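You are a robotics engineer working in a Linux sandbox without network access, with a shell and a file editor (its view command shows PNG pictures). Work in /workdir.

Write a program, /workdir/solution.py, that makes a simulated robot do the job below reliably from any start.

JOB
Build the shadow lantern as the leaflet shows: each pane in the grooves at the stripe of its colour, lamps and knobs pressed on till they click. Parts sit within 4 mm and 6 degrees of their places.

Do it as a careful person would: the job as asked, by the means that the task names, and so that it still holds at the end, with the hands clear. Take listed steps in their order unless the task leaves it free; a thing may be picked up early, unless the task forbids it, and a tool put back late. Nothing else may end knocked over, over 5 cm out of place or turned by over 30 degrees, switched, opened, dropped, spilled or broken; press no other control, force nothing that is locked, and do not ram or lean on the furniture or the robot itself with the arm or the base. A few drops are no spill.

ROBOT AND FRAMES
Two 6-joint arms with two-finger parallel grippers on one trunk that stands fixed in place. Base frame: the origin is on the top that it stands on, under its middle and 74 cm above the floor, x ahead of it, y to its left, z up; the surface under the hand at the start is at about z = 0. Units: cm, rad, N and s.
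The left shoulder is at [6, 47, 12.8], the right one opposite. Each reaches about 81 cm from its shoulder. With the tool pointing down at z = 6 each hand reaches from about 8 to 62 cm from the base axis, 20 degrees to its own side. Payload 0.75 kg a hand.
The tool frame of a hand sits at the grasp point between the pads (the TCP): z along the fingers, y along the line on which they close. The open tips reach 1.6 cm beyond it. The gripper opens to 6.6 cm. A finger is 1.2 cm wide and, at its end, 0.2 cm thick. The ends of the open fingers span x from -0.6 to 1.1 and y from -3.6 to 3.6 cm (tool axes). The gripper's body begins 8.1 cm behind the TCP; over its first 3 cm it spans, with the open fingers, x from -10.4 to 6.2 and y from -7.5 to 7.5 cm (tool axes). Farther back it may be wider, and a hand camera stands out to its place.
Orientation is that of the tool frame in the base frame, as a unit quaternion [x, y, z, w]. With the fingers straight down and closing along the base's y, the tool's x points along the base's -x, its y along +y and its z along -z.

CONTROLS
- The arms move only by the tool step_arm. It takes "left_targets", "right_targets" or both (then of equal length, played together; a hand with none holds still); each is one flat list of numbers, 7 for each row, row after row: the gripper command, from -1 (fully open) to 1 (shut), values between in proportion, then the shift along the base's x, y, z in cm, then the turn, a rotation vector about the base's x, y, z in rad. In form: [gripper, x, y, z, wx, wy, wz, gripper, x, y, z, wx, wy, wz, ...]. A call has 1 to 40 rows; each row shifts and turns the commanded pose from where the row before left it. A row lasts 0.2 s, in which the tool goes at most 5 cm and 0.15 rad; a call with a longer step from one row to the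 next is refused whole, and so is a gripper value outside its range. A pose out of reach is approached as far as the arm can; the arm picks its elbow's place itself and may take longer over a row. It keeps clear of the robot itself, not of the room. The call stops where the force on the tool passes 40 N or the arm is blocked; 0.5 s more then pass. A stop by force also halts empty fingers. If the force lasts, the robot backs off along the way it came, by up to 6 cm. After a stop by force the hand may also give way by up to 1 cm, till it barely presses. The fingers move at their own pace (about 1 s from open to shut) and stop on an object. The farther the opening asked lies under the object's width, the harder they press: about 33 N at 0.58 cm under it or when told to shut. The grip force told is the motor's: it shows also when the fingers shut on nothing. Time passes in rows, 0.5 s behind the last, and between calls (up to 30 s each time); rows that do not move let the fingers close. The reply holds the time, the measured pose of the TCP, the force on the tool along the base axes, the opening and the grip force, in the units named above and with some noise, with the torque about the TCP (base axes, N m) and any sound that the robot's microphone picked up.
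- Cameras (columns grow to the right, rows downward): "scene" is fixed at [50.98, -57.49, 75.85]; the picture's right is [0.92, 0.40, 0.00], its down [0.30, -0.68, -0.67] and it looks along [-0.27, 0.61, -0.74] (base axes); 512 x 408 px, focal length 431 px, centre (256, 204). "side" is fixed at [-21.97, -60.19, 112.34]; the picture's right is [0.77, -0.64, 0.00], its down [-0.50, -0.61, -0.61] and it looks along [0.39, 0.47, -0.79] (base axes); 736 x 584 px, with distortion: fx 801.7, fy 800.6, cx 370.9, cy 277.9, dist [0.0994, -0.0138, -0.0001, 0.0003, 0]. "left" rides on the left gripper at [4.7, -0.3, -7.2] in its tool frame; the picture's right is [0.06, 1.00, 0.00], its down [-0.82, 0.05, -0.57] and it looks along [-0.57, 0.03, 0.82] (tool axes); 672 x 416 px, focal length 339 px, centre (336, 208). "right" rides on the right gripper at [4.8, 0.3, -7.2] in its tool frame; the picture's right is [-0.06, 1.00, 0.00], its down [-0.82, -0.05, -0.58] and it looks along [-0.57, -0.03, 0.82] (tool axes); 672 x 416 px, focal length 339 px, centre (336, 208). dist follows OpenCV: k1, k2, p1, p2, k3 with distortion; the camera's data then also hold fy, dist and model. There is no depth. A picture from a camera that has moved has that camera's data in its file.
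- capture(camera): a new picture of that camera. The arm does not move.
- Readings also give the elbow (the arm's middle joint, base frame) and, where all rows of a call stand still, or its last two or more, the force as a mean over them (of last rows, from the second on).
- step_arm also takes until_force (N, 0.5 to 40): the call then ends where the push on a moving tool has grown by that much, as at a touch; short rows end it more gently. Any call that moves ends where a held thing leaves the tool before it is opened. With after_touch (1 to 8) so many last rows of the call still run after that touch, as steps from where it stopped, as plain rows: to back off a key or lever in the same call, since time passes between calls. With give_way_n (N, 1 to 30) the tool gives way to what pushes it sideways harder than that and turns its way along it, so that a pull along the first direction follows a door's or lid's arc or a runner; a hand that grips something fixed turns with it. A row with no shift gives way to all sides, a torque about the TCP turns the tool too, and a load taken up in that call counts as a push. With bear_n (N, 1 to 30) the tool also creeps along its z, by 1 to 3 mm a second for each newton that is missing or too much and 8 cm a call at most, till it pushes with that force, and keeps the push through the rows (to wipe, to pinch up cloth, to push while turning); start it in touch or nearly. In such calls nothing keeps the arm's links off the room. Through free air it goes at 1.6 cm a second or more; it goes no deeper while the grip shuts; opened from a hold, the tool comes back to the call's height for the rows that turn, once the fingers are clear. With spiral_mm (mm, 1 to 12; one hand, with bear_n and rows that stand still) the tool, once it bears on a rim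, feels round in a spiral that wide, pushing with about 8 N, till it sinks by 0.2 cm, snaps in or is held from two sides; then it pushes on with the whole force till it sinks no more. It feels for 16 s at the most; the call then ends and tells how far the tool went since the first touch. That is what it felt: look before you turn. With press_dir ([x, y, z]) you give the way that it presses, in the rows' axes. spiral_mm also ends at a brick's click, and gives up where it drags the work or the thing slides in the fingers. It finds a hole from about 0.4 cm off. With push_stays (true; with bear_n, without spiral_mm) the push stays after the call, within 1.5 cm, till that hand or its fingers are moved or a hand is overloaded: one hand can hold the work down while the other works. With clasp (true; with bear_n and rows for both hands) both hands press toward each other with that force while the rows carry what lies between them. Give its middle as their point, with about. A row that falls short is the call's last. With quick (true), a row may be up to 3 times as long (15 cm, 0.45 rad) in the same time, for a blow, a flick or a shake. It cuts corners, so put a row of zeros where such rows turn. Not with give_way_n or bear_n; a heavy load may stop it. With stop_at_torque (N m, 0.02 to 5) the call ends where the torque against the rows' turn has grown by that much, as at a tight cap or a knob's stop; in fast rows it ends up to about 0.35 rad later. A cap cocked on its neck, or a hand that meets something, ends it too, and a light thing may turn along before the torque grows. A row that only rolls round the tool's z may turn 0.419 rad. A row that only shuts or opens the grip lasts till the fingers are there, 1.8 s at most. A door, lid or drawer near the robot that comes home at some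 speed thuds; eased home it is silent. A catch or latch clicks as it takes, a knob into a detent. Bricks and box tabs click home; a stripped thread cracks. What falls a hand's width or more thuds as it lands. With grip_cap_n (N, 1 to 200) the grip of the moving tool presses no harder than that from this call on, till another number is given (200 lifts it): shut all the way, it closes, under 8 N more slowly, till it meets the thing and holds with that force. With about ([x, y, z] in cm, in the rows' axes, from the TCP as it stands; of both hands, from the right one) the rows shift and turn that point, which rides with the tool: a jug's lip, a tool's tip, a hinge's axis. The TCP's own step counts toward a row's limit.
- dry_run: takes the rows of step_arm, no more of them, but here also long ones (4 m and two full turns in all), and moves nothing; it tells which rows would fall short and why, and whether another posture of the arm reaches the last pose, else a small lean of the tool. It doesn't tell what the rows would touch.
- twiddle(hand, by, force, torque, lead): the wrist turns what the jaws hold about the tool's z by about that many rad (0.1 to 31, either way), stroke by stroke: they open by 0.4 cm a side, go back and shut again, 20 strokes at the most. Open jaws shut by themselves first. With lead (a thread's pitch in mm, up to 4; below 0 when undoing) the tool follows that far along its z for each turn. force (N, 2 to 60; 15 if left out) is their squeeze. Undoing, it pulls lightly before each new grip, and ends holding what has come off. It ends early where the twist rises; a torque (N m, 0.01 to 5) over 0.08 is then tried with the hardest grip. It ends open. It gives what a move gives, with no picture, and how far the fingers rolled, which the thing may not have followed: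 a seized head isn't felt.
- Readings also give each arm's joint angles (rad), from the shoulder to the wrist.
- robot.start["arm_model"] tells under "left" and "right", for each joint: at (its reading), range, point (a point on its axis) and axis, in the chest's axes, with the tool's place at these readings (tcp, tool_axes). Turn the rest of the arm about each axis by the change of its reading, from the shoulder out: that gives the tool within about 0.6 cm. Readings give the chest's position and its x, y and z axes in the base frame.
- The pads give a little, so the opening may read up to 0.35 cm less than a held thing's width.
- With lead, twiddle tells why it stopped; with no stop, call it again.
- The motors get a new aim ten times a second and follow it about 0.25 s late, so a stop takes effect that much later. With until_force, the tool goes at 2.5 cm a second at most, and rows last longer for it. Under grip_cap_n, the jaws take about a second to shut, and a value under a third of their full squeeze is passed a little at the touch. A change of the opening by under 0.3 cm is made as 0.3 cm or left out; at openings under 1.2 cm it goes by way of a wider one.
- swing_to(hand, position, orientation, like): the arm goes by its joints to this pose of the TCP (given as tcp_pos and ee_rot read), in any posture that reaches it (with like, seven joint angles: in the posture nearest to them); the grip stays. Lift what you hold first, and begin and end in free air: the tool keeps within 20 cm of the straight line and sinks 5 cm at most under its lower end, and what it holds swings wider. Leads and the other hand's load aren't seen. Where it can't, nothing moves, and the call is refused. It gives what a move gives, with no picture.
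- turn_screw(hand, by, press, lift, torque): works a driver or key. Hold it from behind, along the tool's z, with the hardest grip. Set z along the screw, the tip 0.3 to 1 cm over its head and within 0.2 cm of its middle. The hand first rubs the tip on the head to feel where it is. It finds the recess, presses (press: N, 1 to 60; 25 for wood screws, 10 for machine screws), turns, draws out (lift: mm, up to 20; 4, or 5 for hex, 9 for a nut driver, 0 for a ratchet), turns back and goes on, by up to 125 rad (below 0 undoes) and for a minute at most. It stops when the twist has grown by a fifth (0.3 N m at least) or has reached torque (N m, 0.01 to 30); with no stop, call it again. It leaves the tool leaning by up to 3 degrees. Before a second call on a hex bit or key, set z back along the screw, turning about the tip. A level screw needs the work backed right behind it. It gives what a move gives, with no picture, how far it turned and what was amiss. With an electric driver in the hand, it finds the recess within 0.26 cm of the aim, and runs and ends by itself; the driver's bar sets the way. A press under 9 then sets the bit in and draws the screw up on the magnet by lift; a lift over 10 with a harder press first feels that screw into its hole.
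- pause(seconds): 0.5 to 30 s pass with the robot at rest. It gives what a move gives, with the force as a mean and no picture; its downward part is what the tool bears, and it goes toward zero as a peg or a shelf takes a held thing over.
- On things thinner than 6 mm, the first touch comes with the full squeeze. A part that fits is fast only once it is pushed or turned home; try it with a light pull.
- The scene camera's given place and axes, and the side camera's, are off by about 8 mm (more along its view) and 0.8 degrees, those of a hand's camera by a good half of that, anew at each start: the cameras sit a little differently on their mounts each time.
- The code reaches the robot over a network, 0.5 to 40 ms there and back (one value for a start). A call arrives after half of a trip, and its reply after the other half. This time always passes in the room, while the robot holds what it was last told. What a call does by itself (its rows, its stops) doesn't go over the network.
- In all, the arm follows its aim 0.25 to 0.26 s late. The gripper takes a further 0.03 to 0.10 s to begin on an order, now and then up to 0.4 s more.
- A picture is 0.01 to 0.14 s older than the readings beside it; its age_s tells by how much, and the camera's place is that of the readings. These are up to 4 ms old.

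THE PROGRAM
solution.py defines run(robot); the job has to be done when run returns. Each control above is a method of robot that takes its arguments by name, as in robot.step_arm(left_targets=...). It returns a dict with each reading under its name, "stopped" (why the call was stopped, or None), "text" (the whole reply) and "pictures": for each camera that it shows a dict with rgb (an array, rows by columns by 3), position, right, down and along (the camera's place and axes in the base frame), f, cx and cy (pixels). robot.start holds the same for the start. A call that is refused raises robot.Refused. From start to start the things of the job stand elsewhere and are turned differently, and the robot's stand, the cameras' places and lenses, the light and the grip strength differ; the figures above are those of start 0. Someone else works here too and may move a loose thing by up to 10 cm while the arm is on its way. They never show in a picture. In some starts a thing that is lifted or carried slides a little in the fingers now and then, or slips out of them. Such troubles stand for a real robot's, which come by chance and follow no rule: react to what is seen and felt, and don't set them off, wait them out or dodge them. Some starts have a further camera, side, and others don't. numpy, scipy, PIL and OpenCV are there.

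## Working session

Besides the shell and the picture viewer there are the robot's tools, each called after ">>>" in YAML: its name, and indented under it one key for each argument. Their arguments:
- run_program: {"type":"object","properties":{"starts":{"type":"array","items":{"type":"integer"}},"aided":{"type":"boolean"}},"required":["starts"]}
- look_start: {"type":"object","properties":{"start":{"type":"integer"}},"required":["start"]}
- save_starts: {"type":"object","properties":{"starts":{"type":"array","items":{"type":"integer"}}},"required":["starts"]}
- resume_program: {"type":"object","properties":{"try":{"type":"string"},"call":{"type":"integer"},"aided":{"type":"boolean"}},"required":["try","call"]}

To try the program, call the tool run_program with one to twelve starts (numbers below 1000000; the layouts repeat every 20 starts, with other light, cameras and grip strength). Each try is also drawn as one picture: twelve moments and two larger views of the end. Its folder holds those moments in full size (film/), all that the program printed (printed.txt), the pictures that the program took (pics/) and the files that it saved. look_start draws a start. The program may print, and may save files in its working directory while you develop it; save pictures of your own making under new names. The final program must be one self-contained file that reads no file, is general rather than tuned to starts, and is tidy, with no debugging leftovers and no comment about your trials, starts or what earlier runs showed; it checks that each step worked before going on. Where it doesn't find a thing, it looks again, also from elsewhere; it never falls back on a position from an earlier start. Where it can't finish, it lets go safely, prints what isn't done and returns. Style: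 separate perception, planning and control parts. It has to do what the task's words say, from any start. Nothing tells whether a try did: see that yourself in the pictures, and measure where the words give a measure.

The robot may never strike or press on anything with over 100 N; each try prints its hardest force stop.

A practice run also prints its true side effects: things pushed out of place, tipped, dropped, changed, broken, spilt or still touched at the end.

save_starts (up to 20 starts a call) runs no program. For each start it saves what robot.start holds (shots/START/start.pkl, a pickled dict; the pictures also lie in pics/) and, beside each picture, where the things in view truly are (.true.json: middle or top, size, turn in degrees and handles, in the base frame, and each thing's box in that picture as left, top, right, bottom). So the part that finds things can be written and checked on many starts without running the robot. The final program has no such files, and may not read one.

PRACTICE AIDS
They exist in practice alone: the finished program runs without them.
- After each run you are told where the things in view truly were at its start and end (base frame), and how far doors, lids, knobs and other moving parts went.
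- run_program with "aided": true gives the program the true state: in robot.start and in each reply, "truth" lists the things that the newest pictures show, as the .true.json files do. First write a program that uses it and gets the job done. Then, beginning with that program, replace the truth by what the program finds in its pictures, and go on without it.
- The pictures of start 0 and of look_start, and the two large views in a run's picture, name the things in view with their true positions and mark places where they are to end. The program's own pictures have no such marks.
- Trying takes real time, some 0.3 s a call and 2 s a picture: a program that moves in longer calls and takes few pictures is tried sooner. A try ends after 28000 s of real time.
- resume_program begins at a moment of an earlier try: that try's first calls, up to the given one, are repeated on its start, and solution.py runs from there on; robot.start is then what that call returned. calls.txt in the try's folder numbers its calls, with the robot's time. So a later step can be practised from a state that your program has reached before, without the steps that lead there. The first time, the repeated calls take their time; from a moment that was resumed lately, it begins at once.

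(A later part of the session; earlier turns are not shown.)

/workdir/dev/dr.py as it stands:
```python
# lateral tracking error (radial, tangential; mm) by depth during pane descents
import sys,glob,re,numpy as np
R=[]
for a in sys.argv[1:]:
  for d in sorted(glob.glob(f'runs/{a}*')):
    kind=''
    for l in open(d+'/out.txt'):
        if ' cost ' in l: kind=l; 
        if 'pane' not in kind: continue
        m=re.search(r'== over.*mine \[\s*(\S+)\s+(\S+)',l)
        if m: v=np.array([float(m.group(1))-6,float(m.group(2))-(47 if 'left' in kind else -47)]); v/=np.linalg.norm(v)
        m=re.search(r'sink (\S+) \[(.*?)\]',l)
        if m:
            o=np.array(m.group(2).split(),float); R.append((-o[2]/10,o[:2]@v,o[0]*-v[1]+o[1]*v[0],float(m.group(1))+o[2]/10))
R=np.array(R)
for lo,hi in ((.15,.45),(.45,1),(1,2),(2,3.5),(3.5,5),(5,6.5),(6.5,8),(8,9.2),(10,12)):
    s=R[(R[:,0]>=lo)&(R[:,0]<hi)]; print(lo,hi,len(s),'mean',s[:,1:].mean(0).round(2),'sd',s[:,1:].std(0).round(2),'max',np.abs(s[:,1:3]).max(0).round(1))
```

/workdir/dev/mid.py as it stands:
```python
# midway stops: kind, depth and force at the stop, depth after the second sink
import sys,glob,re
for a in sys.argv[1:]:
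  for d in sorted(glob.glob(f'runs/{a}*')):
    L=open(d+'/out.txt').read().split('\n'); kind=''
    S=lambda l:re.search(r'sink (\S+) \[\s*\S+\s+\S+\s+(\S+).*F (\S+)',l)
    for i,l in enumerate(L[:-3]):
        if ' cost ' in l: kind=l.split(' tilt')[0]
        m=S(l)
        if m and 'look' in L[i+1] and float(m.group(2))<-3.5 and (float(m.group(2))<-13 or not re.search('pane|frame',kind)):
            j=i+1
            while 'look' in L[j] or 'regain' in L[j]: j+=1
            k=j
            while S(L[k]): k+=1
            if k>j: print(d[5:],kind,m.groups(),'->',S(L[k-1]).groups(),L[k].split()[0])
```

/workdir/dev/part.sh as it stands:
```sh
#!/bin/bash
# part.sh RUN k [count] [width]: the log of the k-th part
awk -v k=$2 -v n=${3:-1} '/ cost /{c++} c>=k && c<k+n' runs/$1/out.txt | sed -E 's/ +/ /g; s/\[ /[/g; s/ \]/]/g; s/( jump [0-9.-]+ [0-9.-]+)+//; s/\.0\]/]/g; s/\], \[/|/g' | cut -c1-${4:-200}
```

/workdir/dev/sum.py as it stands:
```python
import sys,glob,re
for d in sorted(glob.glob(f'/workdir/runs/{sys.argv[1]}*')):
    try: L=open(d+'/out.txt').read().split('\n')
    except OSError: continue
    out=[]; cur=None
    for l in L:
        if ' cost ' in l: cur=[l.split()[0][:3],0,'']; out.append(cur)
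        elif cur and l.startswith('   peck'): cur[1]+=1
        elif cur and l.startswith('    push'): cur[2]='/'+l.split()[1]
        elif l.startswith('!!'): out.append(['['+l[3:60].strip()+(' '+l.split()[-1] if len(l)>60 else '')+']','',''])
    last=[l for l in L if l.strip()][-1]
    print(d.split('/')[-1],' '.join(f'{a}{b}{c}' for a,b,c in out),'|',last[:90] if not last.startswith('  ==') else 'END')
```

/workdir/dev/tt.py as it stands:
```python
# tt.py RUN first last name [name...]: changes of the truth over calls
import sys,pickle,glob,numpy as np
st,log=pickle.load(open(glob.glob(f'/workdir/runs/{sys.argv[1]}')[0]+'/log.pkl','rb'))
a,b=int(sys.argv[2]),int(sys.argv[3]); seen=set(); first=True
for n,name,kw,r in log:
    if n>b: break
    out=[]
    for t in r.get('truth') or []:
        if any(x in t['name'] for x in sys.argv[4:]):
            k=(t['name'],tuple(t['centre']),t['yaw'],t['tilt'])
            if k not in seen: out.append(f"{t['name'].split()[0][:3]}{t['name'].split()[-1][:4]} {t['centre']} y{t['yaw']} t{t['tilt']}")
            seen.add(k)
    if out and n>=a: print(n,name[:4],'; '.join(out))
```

>>> run_program:
  starts: [503,510,514,516,517,519,501,505,508,511]
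  aided: true

```text
start 503: the program ran to its end; ended at 1474 s after 765 calls; force stops 0; side effects: none; picture: runs/032_start503/film.png
truly, at the start (base frame, cm): lantern base middle [36.1, -0.7, 1.9], turned 0.0 degrees; bamboo spindle middle [41.7, -31.2, 7.2], turned -91.0 degrees; picture drum middle [32.7, -31.1, 3.9], turned -91.0 degrees; vane wheel middle [23.7, -30.0, 1.7], turned -91.0 degrees; lantern post middle [44.5, 30.0, 8.2], turned -90.0 degrees; lantern post middle [44.5, 25.0, 8.2], turned -90.0 degrees; lantern post middle [44.5, 20.0, 8.2], turned -90.0 degrees; lantern post middle [44.5, 15.0, 8.2], turned -90.0 degrees; red lantern pane middle [29.8, -19.6, 6.1], turned -91.0 degrees; yellow lantern pane middle [34.8, -19.6, 6.1], turned -91.0 degrees; red lantern pane middle [39.8, -19.7, 6.1], turned -91.0 degrees; yellow lantern pane middle [44.8, -19.7, 6.1], turned -91.0 degrees; lantern top frame middle [29.5, 17.8, 1.6], turned -90.0 degrees; little lamp middle [22.9, -15.5, 1.8], turned -91.0 degrees; little lamp middle [22.9, -20.0, 1.8], turned -91.0 degrees; gold knob middle [23.5, 31.0, 1.7], turned -90.0 degrees
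truly, at the end (base frame, cm): lantern base middle [36.1, -0.7, 1.9], turned 0.0 degrees; bamboo spindle middle [36.1, -0.8, 7.1], turned -48.0 degrees; picture drum middle [36.1, -0.8, 8.5], turned -69.0 degrees; vane wheel middle [36.1, -0.7, 12.5], turned -71.0 degrees; lantern post middle [41.0, -5.7, 8.1], turned 180.0 degrees; lantern post middle [31.2, -5.6, 8.1], turned 180.0 degrees; lantern post middle [31.2, 4.2, 8.1], turned 180.0 degrees; lantern post middle [41.0, 4.2, 8.1], turned -90.0 degrees; red lantern pane middle [36.2, 4.2, 7.8], turned 180.0 degrees; yellow lantern pane middle [31.1, -0.7, 7.8], turned -90.0 degrees; red lantern pane middle [36.1, -5.6, 7.8], turned 180.0 degrees; yellow lantern pane middle [41.0, -0.8, 7.8], turned -90.0 degrees; lantern top frame middle [36.0, -0.8, 13.8], turned -90.0 degrees; little lamp middle [34.3, -0.7, 4.2], turned -70.0 degrees; little lamp middle [37.8, -0.8, 4.2], turned -50.0 degrees; gold knob middle [31.2, -5.6, 15.5], turned -110.0 degrees
time 2812.7283248901367

start 510: the program ran to its end; ended at 1440 s after 701 calls; force stops 0; side effects: none; picture: runs/032_start510/film.png
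truly, at the start (base frame, cm): lantern base middle [27.0, -5.2, 1.9], turned -96.0 degrees; bamboo spindle middle [37.0, -34.5, 7.2], turned -90.0 degrees; picture drum middle [28.0, -34.5, 3.9], turned -90.0 degrees; vane wheel middle [19.0, -33.5, 1.7], turned -90.0 degrees; lantern post middle [39.5, 25.0, 8.2], turned -90.0 degrees; lantern post middle [39.5, 20.0, 8.2], turned -90.0 degrees; lantern post middle [39.5, 15.0, 8.2], turned -90.0 degrees; lantern post middle [39.5, 10.0, 8.2], turned -90.0 degrees; red lantern pane middle [24.9, -23.0, 6.1], turned -90.0 degrees; yellow lantern pane middle [29.9, -23.0, 6.1], turned -90.0 degrees; red lantern pane middle [34.9, -23.0, 6.1], turned -90.0 degrees; yellow lantern pane middle [39.9, -23.0, 6.1], turned -90.0 degrees; lantern top frame middle [24.5, 12.8, 1.6], turned -90.0 degrees; little lamp middle [18.0, -19.0, 1.8], turned -90.0 degrees; little lamp middle [18.0, -23.5, 1.8], turned -90.0 degrees; gold knob middle [18.5, 26.0, 1.7], turned -90.0 degrees
truly, at the end (base frame, cm): lantern base middle [27.0, -5.2, 1.9], turned -96.0 degrees; bamboo spindle middle [27.1, -5.2, 7.1], turned -43.0 degrees; picture drum middle [27.1, -5.2, 8.5], turned -45.0 degrees; vane wheel middle [27.1, -5.2, 12.5], turned -85.0 degrees; lantern post middle [32.4, -0.8, 8.1], turned 174.0 degrees; lantern post middle [31.4, -10.6, 8.1], turned -96.0 degrees; lantern post middle [22.6, 0.2, 8.1], turned -96.0 degrees; lantern post middle [21.6, -9.6, 8.1], turned -96.0 degrees; red lantern pane middle [32.0, -5.7, 7.8], turned -95.0 degrees; yellow lantern pane middle [27.5, -0.3, 7.8], turned 174.0 degrees; red lantern pane middle [22.2, -4.7, 7.8], turned -96.0 degrees; yellow lantern pane middle [26.6,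 -10.0, 7.8], turned 174.0 degrees; lantern top frame middle [27.1, -5.2, 13.8], turned -6.0 degrees; little lamp middle [27.2, -3.5, 4.2], turned -46.0 degrees; little lamp middle [26.9, -6.9, 4.2], turned -46.0 degrees; gold knob middle [32.4, -0.8, 15.5], turned -85.0 degrees
time 2693.2054030895233

start 514: the program ran to its end; ended at 1329 s after 671 calls; force stops 0; side effects: none; picture: runs/032_start514/film.png
truly, at the start (base frame, cm): lantern base middle [25.2, -1.2, 1.9], turned -90.0 degrees; bamboo spindle middle [42.2, -31.1, 7.2], turned -89.0 degrees; picture drum middle [33.2, -31.3, 3.9], turned -89.0 degrees; vane wheel middle [24.2, -30.4, 1.7], turned -89.0 degrees; lantern post middle [44.5, 30.0, 8.2], turned -90.0 degrees; lantern post middle [44.5, 25.0, 8.2], turned -90.0 degrees; lantern post middle [44.5, 20.0, 8.2], turned -90.0 degrees; lantern post middle [44.5, 15.0, 8.2], turned -90.0 degrees; red lantern pane middle [29.9, -19.8, 6.1], turned -89.0 degrees; yellow lantern pane middle [34.9, -19.7, 6.1], turned -89.0 degrees; red lantern pane middle [39.9, -19.6, 6.1], turned -89.0 degrees; yellow lantern pane middle [44.9, -19.5, 6.1], turned -89.0 degrees; lantern top frame middle [29.5, 17.8, 1.6], turned -90.0 degrees; little lamp middle [22.9, -15.9, 1.8], turned -89.0 degrees; little lamp middle [23.0, -20.4, 1.8], turned -89.0 degrees; gold knob middle [23.5, 31.0, 1.7], turned -90.0 degrees
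truly, at the end (base frame, cm): lantern base middle [25.2, -1.2, 1.9], turned -90.0 degrees; bamboo spindle middle [25.2, -1.1, 7.1], turned -36.0 degrees; picture drum middle [25.2, -1.2, 8.5], turned -58.0 degrees; vane wheel middle [25.3, -1.2, 12.5], turned 1.0 degrees; lantern post middle [30.1, -6.0, 8.1], turned -180.0 degrees; lantern post middle [20.2, 3.7, 8.1], turned -180.0 degrees; lantern post middle [30.1, 3.8, 8.1], turned -89.0 degrees; lantern post middle [20.4, -6.1, 8.1], turned -89.0 degrees; red lantern pane middle [30.2, -1.2, 7.8], turned -90.0 degrees; yellow lantern pane middle [25.2, -6.1, 7.8], turned -180.0 degrees; red lantern pane middle [20.3, -1.2, 7.8], turned -90.0 degrees; yellow lantern pane middle [25.2, 3.8, 7.8], turned -180.0 degrees; lantern top frame middle [25.2, -1.2, 13.8], turned -89.0 degrees; little lamp middle [25.2, -2.9, 4.2], turned -38.0 degrees; little lamp middle [25.2, 0.6, 4.2], turned -39.0 degrees; gold knob middle [30.1, -6.0, 15.5], turned -82.0 degrees
time 2493.7893402576447

start 516: the program ran to its end; ended at 1340 s after 674 calls; force stops 0; side effects: none; picture: runs/032_start516/film.png
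truly, at the start (base frame, cm): lantern base middle [22.3, -0.4, 1.9], turned -18.0 degrees; bamboo spindle middle [32.1, -29.9, 7.2], turned -89.0 degrees; picture drum middle [23.1, -30.0, 3.9], turned -89.0 degrees; vane wheel middle [14.0, -29.2, 1.7], turned -89.0 degrees; lantern post middle [34.5, 30.0, 8.2], turned -90.0 degrees; lantern post middle [34.5, 25.0, 8.2], turned -90.0 degrees; lantern post middle [34.5, 20.0, 8.2], turned -90.0 degrees; lantern post middle [34.5, 15.0, 8.2], turned -90.0 degrees; red lantern pane middle [19.7, -18.6, 6.1], turned -89.0 degrees; yellow lantern pane middle [24.7, -18.5, 6.1], turned -89.0 degrees; red lantern pane middle [29.7, -18.4, 6.1], turned -89.0 degrees; yellow lantern pane middle [34.7, -18.3, 6.1], turned -89.0 degrees; lantern top frame middle [19.5, 17.8, 1.6], turned -90.0 degrees; little lamp middle [12.7, -14.7, 1.8], turned -89.0 degrees; little lamp middle [12.8, -19.2, 1.8], turned -89.0 degrees; gold knob middle [13.5, 31.0, 1.7], turned -90.0 degrees
truly, at the end (base frame, cm): lantern base middle [22.3, -0.4, 1.9], turned -18.0 degrees; bamboo spindle middle [22.3, -0.4, 7.1], turned -68.0 degrees; picture drum middle [22.3, -0.4, 8.5], turned -65.0 degrees; vane wheel middle [22.3, -0.3, 12.5], turned -105.0 degrees; lantern post middle [25.5, -6.6, 8.1], turned 162.0 degrees; lantern post middle [19.2, 5.7, 8.1], turned 162.0 degrees; lantern post middle [28.5, 2.7, 8.1], turned -18.0 degrees; lantern post middle [16.1, -3.6, 8.1], turned -108.0 degrees; red lantern pane middle [23.9, 4.3, 7.8], turned -18.0 degrees; yellow lantern pane middle [27.0, -1.9, 7.8], turned -108.0 degrees; red lantern pane middle [20.8, -5.1, 7.8], turned 162.0 degrees; yellow lantern pane middle [17.6,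 1.0, 7.8], turned -108.0 degrees; lantern top frame middle [22.3, -0.4, 13.8], turned -18.0 degrees; little lamp middle [20.6, 0.1, 4.2], turned -87.0 degrees; little lamp middle [24.0, -0.9, 4.2], turned -47.0 degrees; gold knob middle [16.1, -3.6, 15.5], turned -148.0 degrees
time 2576.684104204178

start 517: the program ran to its end; ended at 714 s after 317 calls; force stops 0; side effects: none; picture: runs/032_start517/film.png
truly, at the start (base frame, cm): lantern base middle [16.1, 0.5, 1.9], turned -83.0 degrees; bamboo spindle middle [31.4, -31.3, 7.2], turned -90.0 degrees; picture drum middle [22.4, -31.3, 3.9], turned -90.0 degrees; vane wheel middle [13.4, -30.2, 1.7], turned -90.0 degrees; lantern post middle [34.5, 30.0, 8.2], turned -90.0 degrees; lantern post middle [34.5, 25.0, 8.2], turned -90.0 degrees; lantern post middle [34.5, 20.0, 8.2], turned -90.0 degrees; lantern post middle [34.5, 15.0, 8.2], turned -90.0 degrees; red lantern pane middle [19.4, -19.7, 6.1], turned -90.0 degrees; yellow lantern pane middle [24.4, -19.8, 6.1], turned -90.0 degrees; red lantern pane middle [29.4, -19.8, 6.1], turned -90.0 degrees; yellow lantern pane middle [34.4, -19.8, 6.1], turned -90.0 degrees; lantern top frame middle [19.5, 17.8, 1.6], turned -90.0 degrees; little lamp middle [12.5, -15.7, 1.8], turned -90.0 degrees; little lamp middle [12.5, -20.2, 1.8], turned -90.0 degrees; gold knob middle [13.5, 31.0, 1.7], turned -90.0 degrees
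truly, at the end (base frame, cm): lantern base middle [16.1, 0.5, 1.9], turned -83.0 degrees; bamboo spindle middle [16.1, 0.5, 7.1], turned -57.0 degrees; picture drum middle [16.1, 0.5, 8.5], turned -75.0 degrees; vane wheel middle [16.1, 0.8, 13.5], turned -86.0 degrees; lantern post middle [34.5, 30.0, 8.2], turned -90.0 degrees; lantern post middle [34.5, 25.0, 8.2], turned -90.0 degrees; lantern post middle [34.5, 20.0, 8.2], turned -90.0 degrees; lantern post middle [34.5, 15.0, 8.2], turned -90.0 degrees; red lantern pane middle [19.5, -19.8, 6.1], turned -90.0 degrees; yellow lantern pane middle [24.4, -19.8, 6.1], turned -90.0 degrees; red lantern pane middle [29.5, -19.8, 6.1], turned -90.0 degrees; yellow lantern pane middle [34.4, -19.8, 6.1], turned -90.0 degrees; lantern top frame middle [19.5, 17.8, 1.6], turned -90.0 degrees; little lamp middle [15.9, 2.3, 4.2], turned -34.0 degrees; little lamp middle [16.3, -1.2, 4.2], turned -13.0 degrees; gold knob middle [13.5, 31.0, 1.7], turned -90.0 degrees
time 1316.878569841385

start 519: the program ran to its end; ended at 1434 s after 712 calls; force stops 0; side effects: none; picture: runs/032_start519/film.png
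truly, at the start (base frame, cm): lantern base middle [31.0, -0.2, 1.9], turned 94.0 degrees; bamboo spindle middle [36.9, -30.6, 7.2], turned -87.0 degrees; picture drum middle [27.9, -31.1, 3.9], turned -87.0 degrees; vane wheel middle [18.8, -30.5, 1.7], turned -87.0 degrees; lantern post middle [39.5, 30.0, 8.2], turned -90.0 degrees; lantern post middle [39.5, 25.0, 8.2], turned -90.0 degrees; lantern post middle [39.5, 20.0, 8.2], turned -90.0 degrees; lantern post middle [39.5, 15.0, 8.2], turned -90.0 degrees; red lantern pane middle [24.2, -19.7, 6.1], turned -87.0 degrees; yellow lantern pane middle [29.2, -19.5, 6.1], turned -87.0 degrees; red lantern pane middle [34.2, -19.2, 6.1], turned -87.0 degrees; yellow lantern pane middle [39.2, -19.0, 6.1], turned -87.0 degrees; lantern top frame middle [24.5, 17.8, 1.6], turned -90.0 degrees; little lamp middle [17.1, -16.1, 1.8], turned -87.0 degrees; little lamp middle [17.3, -20.6, 1.8], turned -87.0 degrees; gold knob middle [18.5, 31.0, 1.7], turned -90.0 degrees
truly, at the end (base frame, cm): lantern base middle [31.0, -0.2, 1.9], turned 94.0 degrees; bamboo spindle middle [31.0, -0.2, 7.1], turned -34.0 degrees; picture drum middle [31.0, -0.2, 8.5], turned -54.0 degrees; vane wheel middle [30.9, -0.2, 12.5], turned -74.0 degrees; lantern post middle [36.2, -4.8, 8.1], turned -176.0 degrees; lantern post middle [25.8, 4.4, 8.1], turned -176.0 degrees; lantern post middle [35.6, 5.0, 8.1], turned -86.0 degrees; lantern post middle [26.4, -5.4, 8.1], turned -87.0 degrees; red lantern pane middle [35.9, 0.2, 7.8], turned -87.0 degrees; yellow lantern pane middle [31.3, -5.0, 7.8], turned -176.0 degrees; red lantern pane middle [26.1, -0.4, 7.8], turned -87.0 degrees; yellow lantern pane middle [30.7, 4.7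, 7.8], turned -176.0 degrees; lantern top frame middle [31.0, -0.2, 13.8], turned -86.0 degrees; little lamp middle [31.1, -2.0, 4.2], turned -33.0 degrees; little lamp middle [30.9, 1.5, 4.2], turned -33.0 degrees; gold knob middle [25.8, 4.4, 15.5], turned -96.0 degrees
time 2674.8696036338806

start 501: the program ran to its end; ended at 1338 s after 678 calls; force stops 0; side effects: none; picture: runs/032_start501/film.png
truly, at the start (base frame, cm): lantern base middle [19.8, -4.7, 1.9], turned -4.0 degrees; bamboo spindle middle [37.0, -34.5, 7.2], turned -90.0 degrees; picture drum middle [28.0, -34.5, 3.9], turned -90.0 degrees; vane wheel middle [19.0, -33.5, 1.7], turned -90.0 degrees; lantern post middle [39.5, 25.0, 8.2], turned -90.0 degrees; lantern post middle [39.5, 20.0, 8.2], turned -90.0 degrees; lantern post middle [39.5, 15.0, 8.2], turned -90.0 degrees; lantern post middle [39.5, 10.0, 8.2], turned -90.0 degrees; red lantern pane middle [24.9, -23.0, 6.1], turned -90.0 degrees; yellow lantern pane middle [29.9, -23.0, 6.1], turned -90.0 degrees; red lantern pane middle [34.9, -23.0, 6.1], turned -90.0 degrees; yellow lantern pane middle [39.9, -23.0, 6.1], turned -90.0 degrees; lantern top frame middle [24.5, 12.8, 1.6], turned -90.0 degrees; little lamp middle [18.0, -19.0, 1.8], turned -90.0 degrees; little lamp middle [18.0, -23.5, 1.8], turned -90.0 degrees; gold knob middle [18.5, 26.0, 1.7], turned -90.0 degrees
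truly, at the end (base frame, cm): lantern base middle [19.8, -4.7, 1.9], turned -4.0 degrees; bamboo spindle middle [19.8, -4.7, 7.1], turned -29.0 degrees; picture drum middle [19.8, -4.7, 8.5], turned -34.0 degrees; vane wheel middle [19.8, -4.7, 12.5], turned 13.0 degrees; lantern post middle [24.4, -9.9, 8.1], turned 176.0 degrees; lantern post middle [15.3, 0.5, 8.1], turned 176.0 degrees; lantern post middle [25.0, -0.2, 8.1], turned -94.0 degrees; lantern post middle [14.6, -9.3, 8.1], turned -94.0 degrees; red lantern pane middle [20.1, 0.1, 7.8], turned 176.0 degrees; yellow lantern pane middle [24.7, -5.1, 7.8], turned -94.0 degrees; red lantern pane middle [19.5, -9.6, 7.8], turned 176.0 degrees; yellow lantern pane middle [15.0, -4.4, 7.8], turned -94.0 degrees; lantern top frame middle [19.9, -4.8, 13.8], turned -94.0 degrees; little lamp middle [18.1, -4.6, 4.2], turned -74.0 degrees; little lamp middle [21.6, -4.9, 4.2], turned -54.0 degrees; gold knob middle [14.6, -9.3, 15.5], turned -133.0 degrees
time 2531.5574424266815

start 505: the program ran to its end; ended at 1514 s after 745 calls; force stops 0; side effects: none; picture: runs/032_start505/film.png
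truly, at the start (base frame, cm): lantern base middle [20.4, -4.8, 1.9], turned -89.0 degrees; bamboo spindle middle [37.1, -34.8, 7.2], turned -89.0 degrees; picture drum middle [28.1, -35.0, 3.9], turned -89.0 degrees; vane wheel middle [19.1, -34.1, 1.7], turned -89.0 degrees; lantern post middle [39.5, 25.0, 8.2], turned -90.0 degrees; lantern post middle [39.5, 20.0, 8.2], turned -90.0 degrees; lantern post middle [39.5, 15.0, 8.2], turned -90.0 degrees; lantern post middle [39.5, 10.0, 8.2], turned -90.0 degrees; red lantern pane middle [24.8, -23.5, 6.1], turned -89.0 degrees; yellow lantern pane middle [29.8, -23.4, 6.1], turned -89.0 degrees; red lantern pane middle [34.8, -23.3, 6.1], turned -89.0 degrees; yellow lantern pane middle [39.8, -23.2, 6.1], turned -89.0 degrees; lantern top frame middle [24.5, 12.8, 1.6], turned -90.0 degrees; little lamp middle [17.8, -19.7, 1.8], turned -89.0 degrees; little lamp middle [17.9, -24.2, 1.8], turned -89.0 degrees; gold knob middle [18.5, 26.0, 1.7], turned -90.0 degrees
truly, at the end (base frame, cm): lantern base middle [20.4, -5.0, 1.9], turned -89.0 degrees; bamboo spindle middle [20.4, -5.0, 7.1], turned -37.0 degrees; picture drum middle [20.4, -5.0, 8.5], turned -57.0 degrees; vane wheel middle [20.4, -5.0, 12.5], turned 3.0 degrees; lantern post middle [25.4, -9.8, 8.1], turned -179.0 degrees; lantern post middle [15.4, -0.3, 8.1], turned -179.0 degrees; lantern post middle [25.2, 0.0, 8.1], turned -89.0 degrees; lantern post middle [15.6, -10.0, 8.1], turned -89.0 degrees; red lantern pane middle [25.3, -4.9, 7.8], turned -89.0 degrees; yellow lantern pane middle [20.3, -0.1, 7.8], turned -179.0 degrees; red lantern pane middle [15.5, -5.2, 7.8], turned -89.0 degrees; yellow lantern pane middle [20.4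, -9.9, 7.8], turned -179.0 degrees; lantern top frame middle [20.4, -5.0, 13.8], turned -89.0 degrees; little lamp middle [20.3, -3.3, 4.2], turned -37.0 degrees; little lamp middle [20.4, -6.8, 4.2], turned -36.0 degrees; gold knob middle [15.4, -0.3, 15.5], turned -98.0 degrees
time 2842.1267170906067

start 508: the program ran to its end; ended at 1354 s after 684 calls; force stops 0; side effects: none; picture: runs/032_start508/film.png
truly, at the start (base frame, cm): lantern base middle [30.6, 0.2, 1.9], turned -8.0 degrees; bamboo spindle middle [42.0, -29.5, 7.2], turned -90.0 degrees; picture drum middle [33.0, -29.5, 3.9], turned -90.0 degrees; vane wheel middle [24.0, -28.5, 1.7], turned -90.0 degrees; lantern post middle [44.5, 30.0, 8.2], turned -90.0 degrees; lantern post middle [44.5, 25.0, 8.2], turned -90.0 degrees; lantern post middle [44.5, 20.0, 8.2], turned -90.0 degrees; lantern post middle [44.5, 15.0, 8.2], turned -90.0 degrees; red lantern pane middle [29.9, -18.0, 6.1], turned -90.0 degrees; yellow lantern pane middle [34.9, -18.0, 6.1], turned -90.0 degrees; red lantern pane middle [39.9, -18.0, 6.1], turned -90.0 degrees; yellow lantern pane middle [44.9, -18.0, 6.1], turned -90.0 degrees; lantern top frame middle [29.5, 17.8, 1.6], turned -90.0 degrees; little lamp middle [23.0, -14.0, 1.8], turned -90.0 degrees; little lamp middle [23.0, -18.5, 1.8], turned -90.0 degrees; gold knob middle [23.5, 31.0, 1.7], turned -90.0 degrees
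truly, at the end (base frame, cm): lantern base middle [30.6, 0.2, 1.9], turned -8.0 degrees; bamboo spindle middle [30.6, 0.2, 7.1], turned -55.0 degrees; picture drum middle [30.6, 0.2, 8.5], turned -77.0 degrees; vane wheel middle [30.6, 0.2, 12.5], turned -117.0 degrees; lantern post middle [34.8, -5.4, 8.1], turned 172.0 degrees; lantern post middle [26.4, 5.8, 8.1], turned 172.0 degrees; lantern post middle [36.2, 4.3, 8.1], turned -98.0 degrees; lantern post middle [25.1, -4.0, 8.1], turned -98.0 degrees; red lantern pane middle [31.3, 5.0, 7.8], turned -8.0 degrees; yellow lantern pane middle [35.5, -0.5, 7.8], turned -98.0 degrees; red lantern pane middle [30.0, -4.7, 7.8], turned 172.0 degrees; yellow lantern pane middle [25.8, 0.8, 7.8], turned -98.0 degrees; lantern top frame middle [30.6, 0.2, 13.8], turned -98.0 degrees; little lamp middle [28.9, 0.4, 4.2], turned -77.0 degrees; little lamp middle [32.4, 0.0, 4.2], turned -57.0 degrees; gold knob middle [34.8, -5.4, 15.5], turned -78.0 degrees
time 2472.2228145599365

start 511: the program ran to its end; ended at 1480 s after 756 calls; force stops 0; side effects: none; picture: runs/032_start511/film.png
truly, at the start (base frame, cm): lantern base middle [22.1, -0.6, 1.9], turned -98.0 degrees; bamboo spindle middle [36.3, -30.2, 7.2], turned -92.0 degrees; picture drum middle [27.3, -30.0, 3.9], turned -92.0 degrees; vane wheel middle [18.3, -28.7, 1.7], turned -92.0 degrees; lantern post middle [39.4, 29.5, 8.2], turned -92.0 degrees; lantern post middle [39.1, 24.5, 8.2], turned -92.0 degrees; lantern post middle [38.9, 19.5, 8.2], turned -92.0 degrees; lantern post middle [38.7, 14.5, 8.2], turned -92.0 degrees; red lantern pane middle [24.5, -18.4, 6.1], turned -92.0 degrees; yellow lantern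 pane middle [29.5, -18.5, 6.1], turned -92.0 degrees; red lantern pane middle [34.5, -18.6, 6.1], turned -92.0 degrees; yellow lantern pane middle [39.5, -18.8, 6.1], turned -92.0 degrees; lantern top frame middle [23.8, 17.9, 1.6], turned -92.0 degrees; little lamp middle [17.7, -14.2, 1.8], turned -92.0 degrees; little lamp middle [17.6, -18.7, 1.8], turned -92.0 degrees; gold knob middle [18.4, 31.4, 1.7], turned -92.0 degrees
truly, at the end (base frame, cm): lantern base middle [22.1, -0.6, 1.9], turned -98.0 degrees; bamboo spindle middle [22.1, -0.6, 7.1], turned -47.0 degrees; picture drum middle [22.1, -0.6, 8.5], turned -50.0 degrees; vane wheel middle [22.1, -0.6, 12.5], turned -107.0 degrees; lantern post middle [26.2, -6.2, 8.1], turned 172.0 degrees; lantern post middle [18.0, 4.9, 8.1], turned 172.0 degrees; lantern post middle [27.6, 3.5, 8.1], turned -98.0 degrees; lantern post middle [16.6, -4.8, 8.1], turned -98.0 degrees; red lantern pane middle [26.9, -1.4, 7.8], turned -98.0 degrees; yellow lantern pane middle [22.8, 4.2, 7.8], turned -8.0 degrees; red lantern pane middle [17.3, 0.0, 7.8], turned -98.0 degrees; yellow lantern pane middle [21.4, -5.5, 7.8], turned 172.0 degrees; lantern top frame middle [22.1, -0.6, 13.8], turned -98.0 degrees; little lamp middle [21.8, -2.3, 4.2], turned -48.0 degrees; little lamp middle [22.3, 1.1, 4.2], turned -49.0 degrees; gold knob middle [27.6, 3.5, 15.5], turned -111.0 degrees
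time 2710.7095623016357
```

```bash
cd /workdir; dev/p dev/sum.py 032; dev/p dev/dr.py 032; dev/p dev/mid.py 032; grep -c "jump!" runs/032*/out.txt | tr '\n' ' '; bash dev/part.sh 032_start517 5 1 170 | head -60
```

```text
032_start501 lam1/20 lam1/25 spi2 dru2 van1 pos4 pos1 pos1 pos1 red1 yel1 yel1 red1 top1 kno1/25 kno1/30 kno1/25 kno1/25 | The lantern is built.
032_start503 lam1/20 lam1/15 spi1 dru4 van1 pos2 pos1 pos9 pos1 red1 yel1 yel1 [the yellow pane does not sit right call 542] red1 top1 kno1/15 kno1/30 kno1/25 kno1/30 | The lantern is built.
032_start505 lam4/20 lam2/30 spi1 dru1 van1 pos2 pos1 pos1 pos1 yel1 red1 red1 yel1 top1 kno3/30 kno2/30 [the right arm was stopped (None) call 637] kno1/25 kno1/15 | The lantern is built.
032_start508 lam2/30 lam1/25 spi1 dru1 van2 pos2 pos2 pos1 pos1 red1 yel1 yel1 red1 top1 kno1/25 kno1/20 kno1/25 kno1/35 | The lantern is built.
032_start510 lam3/20 lam1/25 spi1 dru1 van1 pos1 pos1 pos1 pos1 yel1 red1 red1 yel1 top1 kno1/25 kno1/15 kno1/25 kno1/30 | The lantern is built.
032_start511 lam5/15 lam1/30 spi1 dru1 van3 [the vane wheel is no longer seen in the fingers call 214] van1 pos1 pos1 pos1 pos1 yel1 red1 red1 yel1 top1 [the base is not where it was call 585] kno1/15 kno1/30 kno1/25 kno1/15 | The lantern is built.
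032_start514 lam1/20 lam1/30 spi1 dru1 van1 pos1 pos1 pos1 pos1 yel1 red1 red1 yel1 top1 kno1/30 kno1/20 kno1/30 kno1/30 | The lantern is built.
032_start516 lam1/20 lam1/25 spi1 dru1 van1 pos1 pos1 pos2 pos2 red1 yel1 yel1 red1 top1 kno1/30 kno1/25 kno1/35 kno1/20 | The lantern is built.
032_start517 lam1/20 lam2/20 spi1 dru1 van1 [the vane wheel is not seen at its seat call 206] van0 [the vane wheel is not where it was call 229] van0 [the vane wheel is not where it was call 250] van0 [the vane wheel is not where it was call 271] van0 [the vane wheel is not where it was call 292] van0 [the vane wheel is not where it was call 313] | Not finished: the vane wheel could not be seated. Still to be seated: vane wheel, post, po
032_start519 lam1/20 lam1/30 spi1 dru2 van2 pos1 pos1 pos5 pos1 yel1 red1 red1 yel1 top1 kno1/15 kno1/25 kno1/25 kno1/30 | The lantern is built.
0.15 0.45 38 mean [-0.16 -0.01  0.02] sd [0.47 0.6  0.09] max [1.2 1.6]
0.45 1 55 mean [-0.02 -0.07  0.  ] sd [0.68 0.5  0.13] max [1.9 1.3]
1 2 57 mean [-0.05 -0.1  -0.01] sd [0.65 0.59 0.14] max [1.5 2.1]
2 3.5 53 mean [0.   0.02 0.01] sd [0.63 0.5  0.14] max [1.6 1.8]
3.5 5 62 mean [0.04 0.06 0.01] sd [0.59 0.6  0.14] max [1.7 1.8]
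5 6.5 44 mean [ 0.11  0.06 -0.  ] sd [0.57 0.49 0.14] max [1.5 1.4]
6.5 8 57 mean [ 0.03  0.11 -0.01] sd [0.54 0.62 0.17] max [1.3 1.8]
8 9.2 43 mean [ 0.14  0.01 -0.01] sd [0.61 0.61 0.14] max [1.7 1.4]
10 12 69 mean [0.53 0.06 0.06] sd [0.64 0.66 0.12] max [1.8 1.7]
032_start503 drum right ('0.83', '-4.4', '0.1') -> ('1.30', '-8.5', '1.4') look
032_start514 post left ('1.17', '-7.5', '-0.1') -> ('1.56', '-17.2', '9.5') spot
032_start516 post left ('0.82', '-4.5', '-1.7') -> ('1.91', '-15.3', '3.7') spot
032_start519 drum right ('0.89', '-5.2', '0.7') -> ('0.82', '-6.', '4.0') look
032_start519 drum right ('1.27', '-9.1', '1.1') -> ('2.58', '-23.1', '7.4') spot
runs/032_start501/out.txt:0 runs/032_start503/out.txt:4 runs/032_start505/out.txt:1 runs/032_start508/out.txt:2 runs/032_start510/out.txt:1 runs/032_start511/out.txt:3 runs/032_start514/out.txt:3 runs/032_start516/out.txt:1 runs/032_start517/out.txt:4 runs/032_start519/out.txt:0 vane wheel right tilt 0 cost 1.0 [0. 0. 12.08]
 jump 3/13 spot right vane wheel [[0.79, 108]] [14.023 -29.762 1.644]
 grasp error [-0.085 -0.032 -0.037 0. -0.001 -0.008] gap 5.46 error [-0.092 -0.041 -0.044 0.001 -0.001 -0.008]
 spot left base [[0.97, 266|1.0, 8|0.98, 122|0.0, 0|0.75, 8]] [16.987 0.761 1.942]
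 jump! 18/13 look right [[0.95, 100|0.99, 158|0.0, 0]] doubt 0.117 grip [0.542 0.02 -0.019 0.005 0.043 0.] off [-2.4 -3.8 19. -46. -3.5 -7.9]
 look right [[0.94, 100|1.0, 159|0.0, 0]] doubt 0.087 grip [0.543 0.02 -0.021 0.006 0.044 -0.] off [-2.3 2.3 5.3 -6.1 0.4 -1.6]
 look left [[0.84, 55|0.99, 115|0.67, 6]] doubt 0.071 grip [0.545 0.02 -0.023 0.007 0.041 -0.] off [-1.7 1.1 6.1 -2.1 -0.9 -1.5]
 == over call 177 clock 415.8 true [([15.8, 0.7, 14.6|13.9, 15.2], -88.0, 2)] mine [16.837 0.864 14.558] base [([16.1, 0.5, 1.9], -83.0)] [17.001 0.806 -0.041] drag [3. 1
 peck 0 [0. 0.] hover [-0.4 -1.2 1.3] hover [-0.1 0.1 1.]
 sink 0.22 [-0.5 1.4 0. 7. -0.3 -1.4] F 2.6
 sink 0.37 [-0.5 1.5 -2.4 6.9 -0.5 6.6] F 1.4
 sink 0.54 [-0.5 1.1 -6.2 7.1 -0.7 1.1] F 3.5
 sink 1.00 [-0.4 1.5 -8.9 10.2 -1. 0.9] F 4.1
 sink 1.42 [-0.3 2.6 -11.5 16. -2.2 0.6] F 6.9
 jump 1/18 jump -12/45 spot left right vane wheel [[0.96, 324|0.27, 10|0.94, 122|0.34, 176|0.0, 0|0.0, 0]] [17.06 0.892 12.48]
 confirm [0.34 176.] [0. 0. 0. 0. 0. 0.]
 jump -0/12 jump -1/34 spot right vane wheel [[0.99, 250|1.0, 4|0.82, 116|0.35, 75|0.0, 0|0.0, 0]] [17.016 0.949 12.481]
 jump 1/12 jump 2/32 jump 0/27 spot right vane wheel [[0.92, 217|0.0, 0|0.84, 119|0.39, 75|0.0, 0|0.0, 0]] [17.069 0.944 12.479]
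 jump -0/10 jump 2/30 spot right vane wheel [[0.95, 192|0.0, 0|0.94, 123|0.34, 57|0.83, 6|0.0, 0]] [17.045 0.952 12.493]
 jump 5/10 jump 0/31 jump 1/27 jump 0/27 spot right vane wheel [[0.88, 221|0.41, 4|0.88, 108|0.29, 57|0.8, 5|0.0, 0]] [16.946 0.933 12.491]
 jump! 15/11 jump 1/36 spot left vane wheel [[1.0, 275|0.0, 0|0.87, 131|0.58, 73|0.0, 0|0.0, 0]] [16.74 0.387 13.214]
 jump! 23/12 jump -5/31 spot left vane wheel [[0.99, 208|0.0, 0|0.84, 118|0.73, 76|0.0, 0|0.0, 0]] [17.048 0.843 13.262]
 jump -3/11 jump -0/30 spot left vane wheel [[0.99, 199|0.0, 0|0.96, 107|0.51, 60|0.0, 0|1.0, 7]] [17.056 0.875 13.263]
 jump 5/11 jump -4/31 spot left vane wheel [[0.95, 225|0.0, 0|0.97, 117|0.48, 60|0.0, 0|0.0, 0]] [17.023 0.831 13.26]
Setback: the vane wheel is not seen at its seat.
!! the vane wheel is not seen at its seat call 206
 jump 2/50 spot left base [[1.0, 442|0.0, 0|0.98, 175|0.44, 96|0.0, 0|1.0, 5]] [16.942 0.871 1.913]
 jump 9/11 jump 2/35 spot left vane wheel [[1.0, 261|0.0, 0|0.87, 126|0.62, 74|0.0, 0|0.0, 0]] [16.935 0.974 13.459]
```

```bash
cd /workdir; bash dev/part.sh 032_start517 5 2 170 | sed -n 26,40p; dev/p dev/tt.py 032_start517 160 215 wheel | cut -c1-150; cat dev/v4.py | head -30; ls runs/032_start517/pics | wc -l
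```

```text
!! the vane wheel is not seen at its seat call 206
 jump 2/50 spot left base [[1.0, 442|0.0, 0|0.98, 175|0.44, 96|0.0, 0|1.0, 5]] [16.942 0.871 1.913]
 jump 9/11 jump 2/35 spot left vane wheel [[1.0, 261|0.0, 0|0.87, 126|0.62, 74|0.0, 0|0.0, 0]] [16.935 0.974 13.459]
vane wheel right tilt 5 cost 0.5 [0. 0. 12.08]
 jump 12/14 jump 0/29 spot right vane wheel [[1.0, 210|0.0, 0|0.95, 51|0.35, 115|0.0, 0|0.0, 0]] [16.984 0.896 13.457]
 jump 8/11 jump 2/33 spot right vane wheel [[0.98, 244|0.0, 0|0.84, 115|0.33, 71|0.0, 0|0.0, 0]] [16.966 1.002 13.466]
 jump 2/11 jump -3/31 jump -1/27 spot right vane wheel [[0.91, 210|0.0, 0|0.82, 116|0.34, 73|0.0, 0|0.0, 0]] [17.029 1.011 13.462]
 jump! 19/10 jump -0/29 spot right vane wheel [[0.94, 170|0.0, 0|0.86, 137|0.61, 55|0.6, 5|0.0, 0]] [16.922 1.548 14.094]
 jump -1/10 jump 0/29 jump 0/25 spot right vane wheel [[0.87, 174|0.0, 0|0.87, 125|0.3, 56|0.94, 4|0.0, 0]] [16.854 1.563 14.09]
Setback: the vane wheel is not where it was.
!! the vane wheel is not where it was call 229
 jump 1/50 spot left base [[1.0, 438|0.0, 0|0.95, 177|0.35, 97|0.0, 0|0.8, 5]] [16.964 0.8 1.935]
 jump 1/11 jump 1/34 spot left vane wheel [[0.98, 261|0.0, 0|0.86, 119|0.61, 74|0.0, 0|0.0, 0]] [16.922 1.391 14.166]
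170 step vanwhee [13.3, -30.1, 3.9] y-90.0 t0
172 step vanwhee [15.8, 0.2, 15.8] y-88.0 t0
174 step vanwhee [15.8, 0.7, 14.5] y-88.0 t2
176 step vanwhee [15.8, 0.7, 14.6] y-88.0 t2
178 step vanwhee [16.0, 0.5, 14.4] y-88.0 t3
179 step vanwhee [16.0, 0.7, 14.4] y-88.0 t2
180 step vanwhee [16.0, 0.8, 14.0] y-87.0 t1
181 step vanwhee [16.0, 0.8, 13.9] y-84.0 t15
182 step vanwhee [16.0, 0.8, 13.8] y-82.0 t33
183 step vanwhee [16.0, 0.9, 13.6] y-83.0 t45
184 step vanwhee [16.0, 1.1, 13.6] y-83.0 t44
185 step vanwhee [16.0, 1.0, 13.6] y-83.0 t43
186 step vanwhee [16.1, 0.8, 13.5] y-86.0 t30
from v1 import *
# v4.py n half z RUN:CALL... : crops scaled to a half width in cm
ims=[]
for a in sys.argv[4:]:
    run,call=a.split(':'); job,plan,shots=shots_at(run,int(call),int(sys.argv[1])); sc=job.scene
    sc.stage(shots,job.subjects(plan)); fit=Fit(sc.belief,shots,(2,)); sc.belief.revert()
    for s in shots:
        s.freeze(); p=apply(plan.part.T,float(sys.argv[3])*UP); half=min(200,s.focal*float(sys.argv[2])/np.linalg.norm(p-s.T[:3,3]))
        ims.append(cv2.resize(crop(s,fit,p,half,250/half),(500,500)))
mont(ims,'v/a.png',3)
198
```

```bash
cd /workdir; bash dev/part.sh 032_start511 5 2 170 | grep -v "^ sink\|^ peck" | head -40; dev/p dev/tt.py 032_start511 180 250 wheel | cut -c1-150 | awk 'NR%2==0'; grep -h -A4 "^vane" runs/032*/out.txt | grep "look right" | sed -E 's/.*grip//; s/off.*//; s/ +/ /g'
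```

```text
vane wheel right tilt 0 cost 0.9 [0. 0. 12.08]
 spot right vane wheel [[0.89, 108]] [18.22 -28.526 1.617]
 grasp error [0.06 0.031 0.139 -0.003 0.004 -0.002] gap 5.51 error [0.03 0.003 0.109 -0.002 0.003 -0.002]
 spot left base [[0.96, 240|0.83, 6|0.98, 128|0.0, 0|0.71, 7]] [21.862 -0.455 1.984]
 jump 13/13 look right [[0.66, 102|0.96, 190|0.0, 0]] doubt 0.100 grip [-0.189 -0.017 -0.097 -0.003 -0.011 -0.] off [-0.3 0.8 17.8 -4.7 -3.3 1.7]
 jump! 16/13 look right [[0.89, 105|0.98, 181|0.0, 0]] doubt 0.082 grip [0.054 -0.002 -0.428 0.002 0.02 -0.] off [-1.5 1.4 10.6 -6.3 26.6 1.4]
 jump! 14/10 look left [[0.73, 61|0.76, 27|0.87, 8]] doubt 0.090 grip [0.455 -0.002 -0.448 0.003 0.014 -0.] off [-6. 0.8 10.2 -7.7 21.8 1.2]
 look left [[0.98, 47|0.98, 72|1.0, 9]] doubt 0.064 grip [0.37 -0.009 -0.377 0.004 0.012 -0.] off [-5.4 -1.2 11.2 -8.6 21.9 0.5]
 jump 6/11 look left [[0.58, 59|0.84, 26|1.0, 10]] doubt 0.055 grip [0.356 -0.009 -0.386 0.004 0.013 0.] off [-5. -0.8 12.5 -6.5 21.8 0.3]
 == over call 203 clock 454.2 true [([21.9, -0.5, 15.2|14.7, 15.7], 171.0, 1)] mine [21.362 -0.422 15.239] base [([22.1, -0.6, 1.9], -98.0)] [21.792 -0.394 -0.002] drag [
 jump! 41/16 regain [0.49 163.] [0. 0. 0. 0. 0.2 0.]
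 look left right [[0.0, 0|0.99, 174|0.99, 8]] doubt 0.353 grip [0.361 -0.009 -0.391 0.004 0.013 -0.] off [0.9 -0.8 8.4 -2.8 -2.6 -1.8]
Setback: the vane wheel is no longer seen in the fingers.
!! the vane wheel is no longer seen in the fingers call 214
 spot left base [[0.99, 443|0.93, 14|0.98, 199|0.0, 0|1.0, 6]] [21.817 -0.429 1.983]
 jump 2/13 regain [0.74 111.] [0. 0. 0. 0. 0.4 0.]
 look right [[0.74, 111]] doubt 0.603 grip [-0.111 0.03 -0.46 0.038 0.41 -0.006] off [-77. -243.6 114. 29. -117. 1205.2]
 spot right vane wheel [[0.92, 71]] [18.357 -28.334 1.614]
vane wheel right tilt 5 cost 1.0 [0. 0. 12.08]
 jump -5/14 spot right vane wheel [[0.83, 115]] [18.384 -28.311 1.646]
 grasp error [0.026 -0.039 -0.057 0.001 0.002 0.] gap 5.51 error [0.018 -0.065 -0.066 0.001 0.001 -0.001]
 spot left base [[0.97, 237|0.88, 8|0.98, 127|0.0, 0|0.83, 6]] [21.777 -0.518 1.981]
 look right [[0.92, 101|1.0, 180|0.0, 0]] doubt 0.126 grip [0.07 0. 0.023 0.003 0.016 -0.] off [0. 0.2 20.7 -26. -0.8 -4.5]
 look right [[0.95, 101|0.99, 176|0.0, 0]] doubt 0.097 grip [0.068 0. 0.023 0.004 0.019 -0.] off [4.7 0.3 5.4 -8.3 -0.2 -3.7]
 look left [[0.81, 47|0.97, 169|0.0, 0]] doubt 0.075 grip [0.068 0. 0.024 0.004 0.019 -0.] off [4.4 0.1 6. -9. 7.5 -2.6]
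 == over call 254 clock 543.1 true [([22.6, -0.6, 14.5|13.9, 15.1], -107.0, 2)] mine [22.188 -0.558 14.558] base [([22.1, -0.6, 1.9], -98.0)] [21.716 -0.599 -0.027] drag 
 spot left right vane wheel [[0.98, 346|0.92, 12|0.97, 193|0.93, 183|0.0, 0|0.0, 0]] [21.824 -0.538 12.5]
 confirm [0.93 183.] [0.065 -0.009 -0.064 0. 0. 0.]
 == done call 271 clock 566.5 true [([22.1, -0.6, 12.5|12.0, 13], -107.0, 0)] mine [21.824 -0.538 12.5] base [([22.1, -0.6, 1.9], -98.0)] [21.728 -0.588 -0.026] drag [2. 
192 step vanwhee [18.6, -28.5, 4.0] y-91.0 t1
196 step vanwhee [22.0, -0.4, 15.0] y171.0 t1
200 step vanwhee [21.9, -0.6, 15.1] y171.0 t1
204 step vanwhee [22.3, -0.5, 14.4] y171.0 t1
206 step vanwhee [22.5, -0.4, 14.0] y171.0 t0
208 step vanwhee [22.5, -0.4, 13.9] y171.0 t8
210 step vanwhee [22.5, -0.6, 13.9] y172.0 t20
212 step vanwhee [22.5, -0.6, 14.9] y172.0 t22
216 step vanwhee [22.5, -0.5, 15.5] y172.0 t22
219 step vanwhee [14.3, -24.8, 25.1] y-118.0 t8
224 step vanwhee [18.5, -28.7, 4.3] y-89.0 t1
226 step vanwhee [18.5, -28.6, 3.1] y-89.0 t1
228 step vanwhee [18.5, -28.6, 2.5] y-89.0 t2
230 step vanwhee [18.5, -28.6, 1.9] y-89.0 t1
232 step vanwhee [18.7, -28.4, 1.7] y-88.0 t1
235 step vanwhee [18.8, -28.2, 1.7] y-88.0 t0
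247 step vanwhee [19.1, -28.1, 3.8] y-89.0 t0
 [-0.049 -0.009 0.107 0.004 0.021 0. ] 
 [ 0.077 -0.003 0.076 -0.002 0.008 0. ] 
 [ 0.092 -0.007 0.042 -0.008 0.029 -0. ] 
 [ 0.032 -0.013 0.147 0.013 0.014 -0.001] 
 [ 0.064 -0.009 0.028 -0.002 0.016 0. ] 
 [-0.189 -0.017 -0.097 -0.003 -0.011 -0. ] 
 [ 0.07 0. 0.023 0.003 0.016 -0. ] 
 [-0.059 -0.001 -0.01 -0.012 0.017 -0. ] 
 [ 0.047 -0.007 -0.429 -0.003 0.009 0. ] 
 [ 0.542 0.02 -0.019 0.005 0.043 0. ] 
 [ 0.288 0. 0.119 0. 0.016 -0. ] 
```

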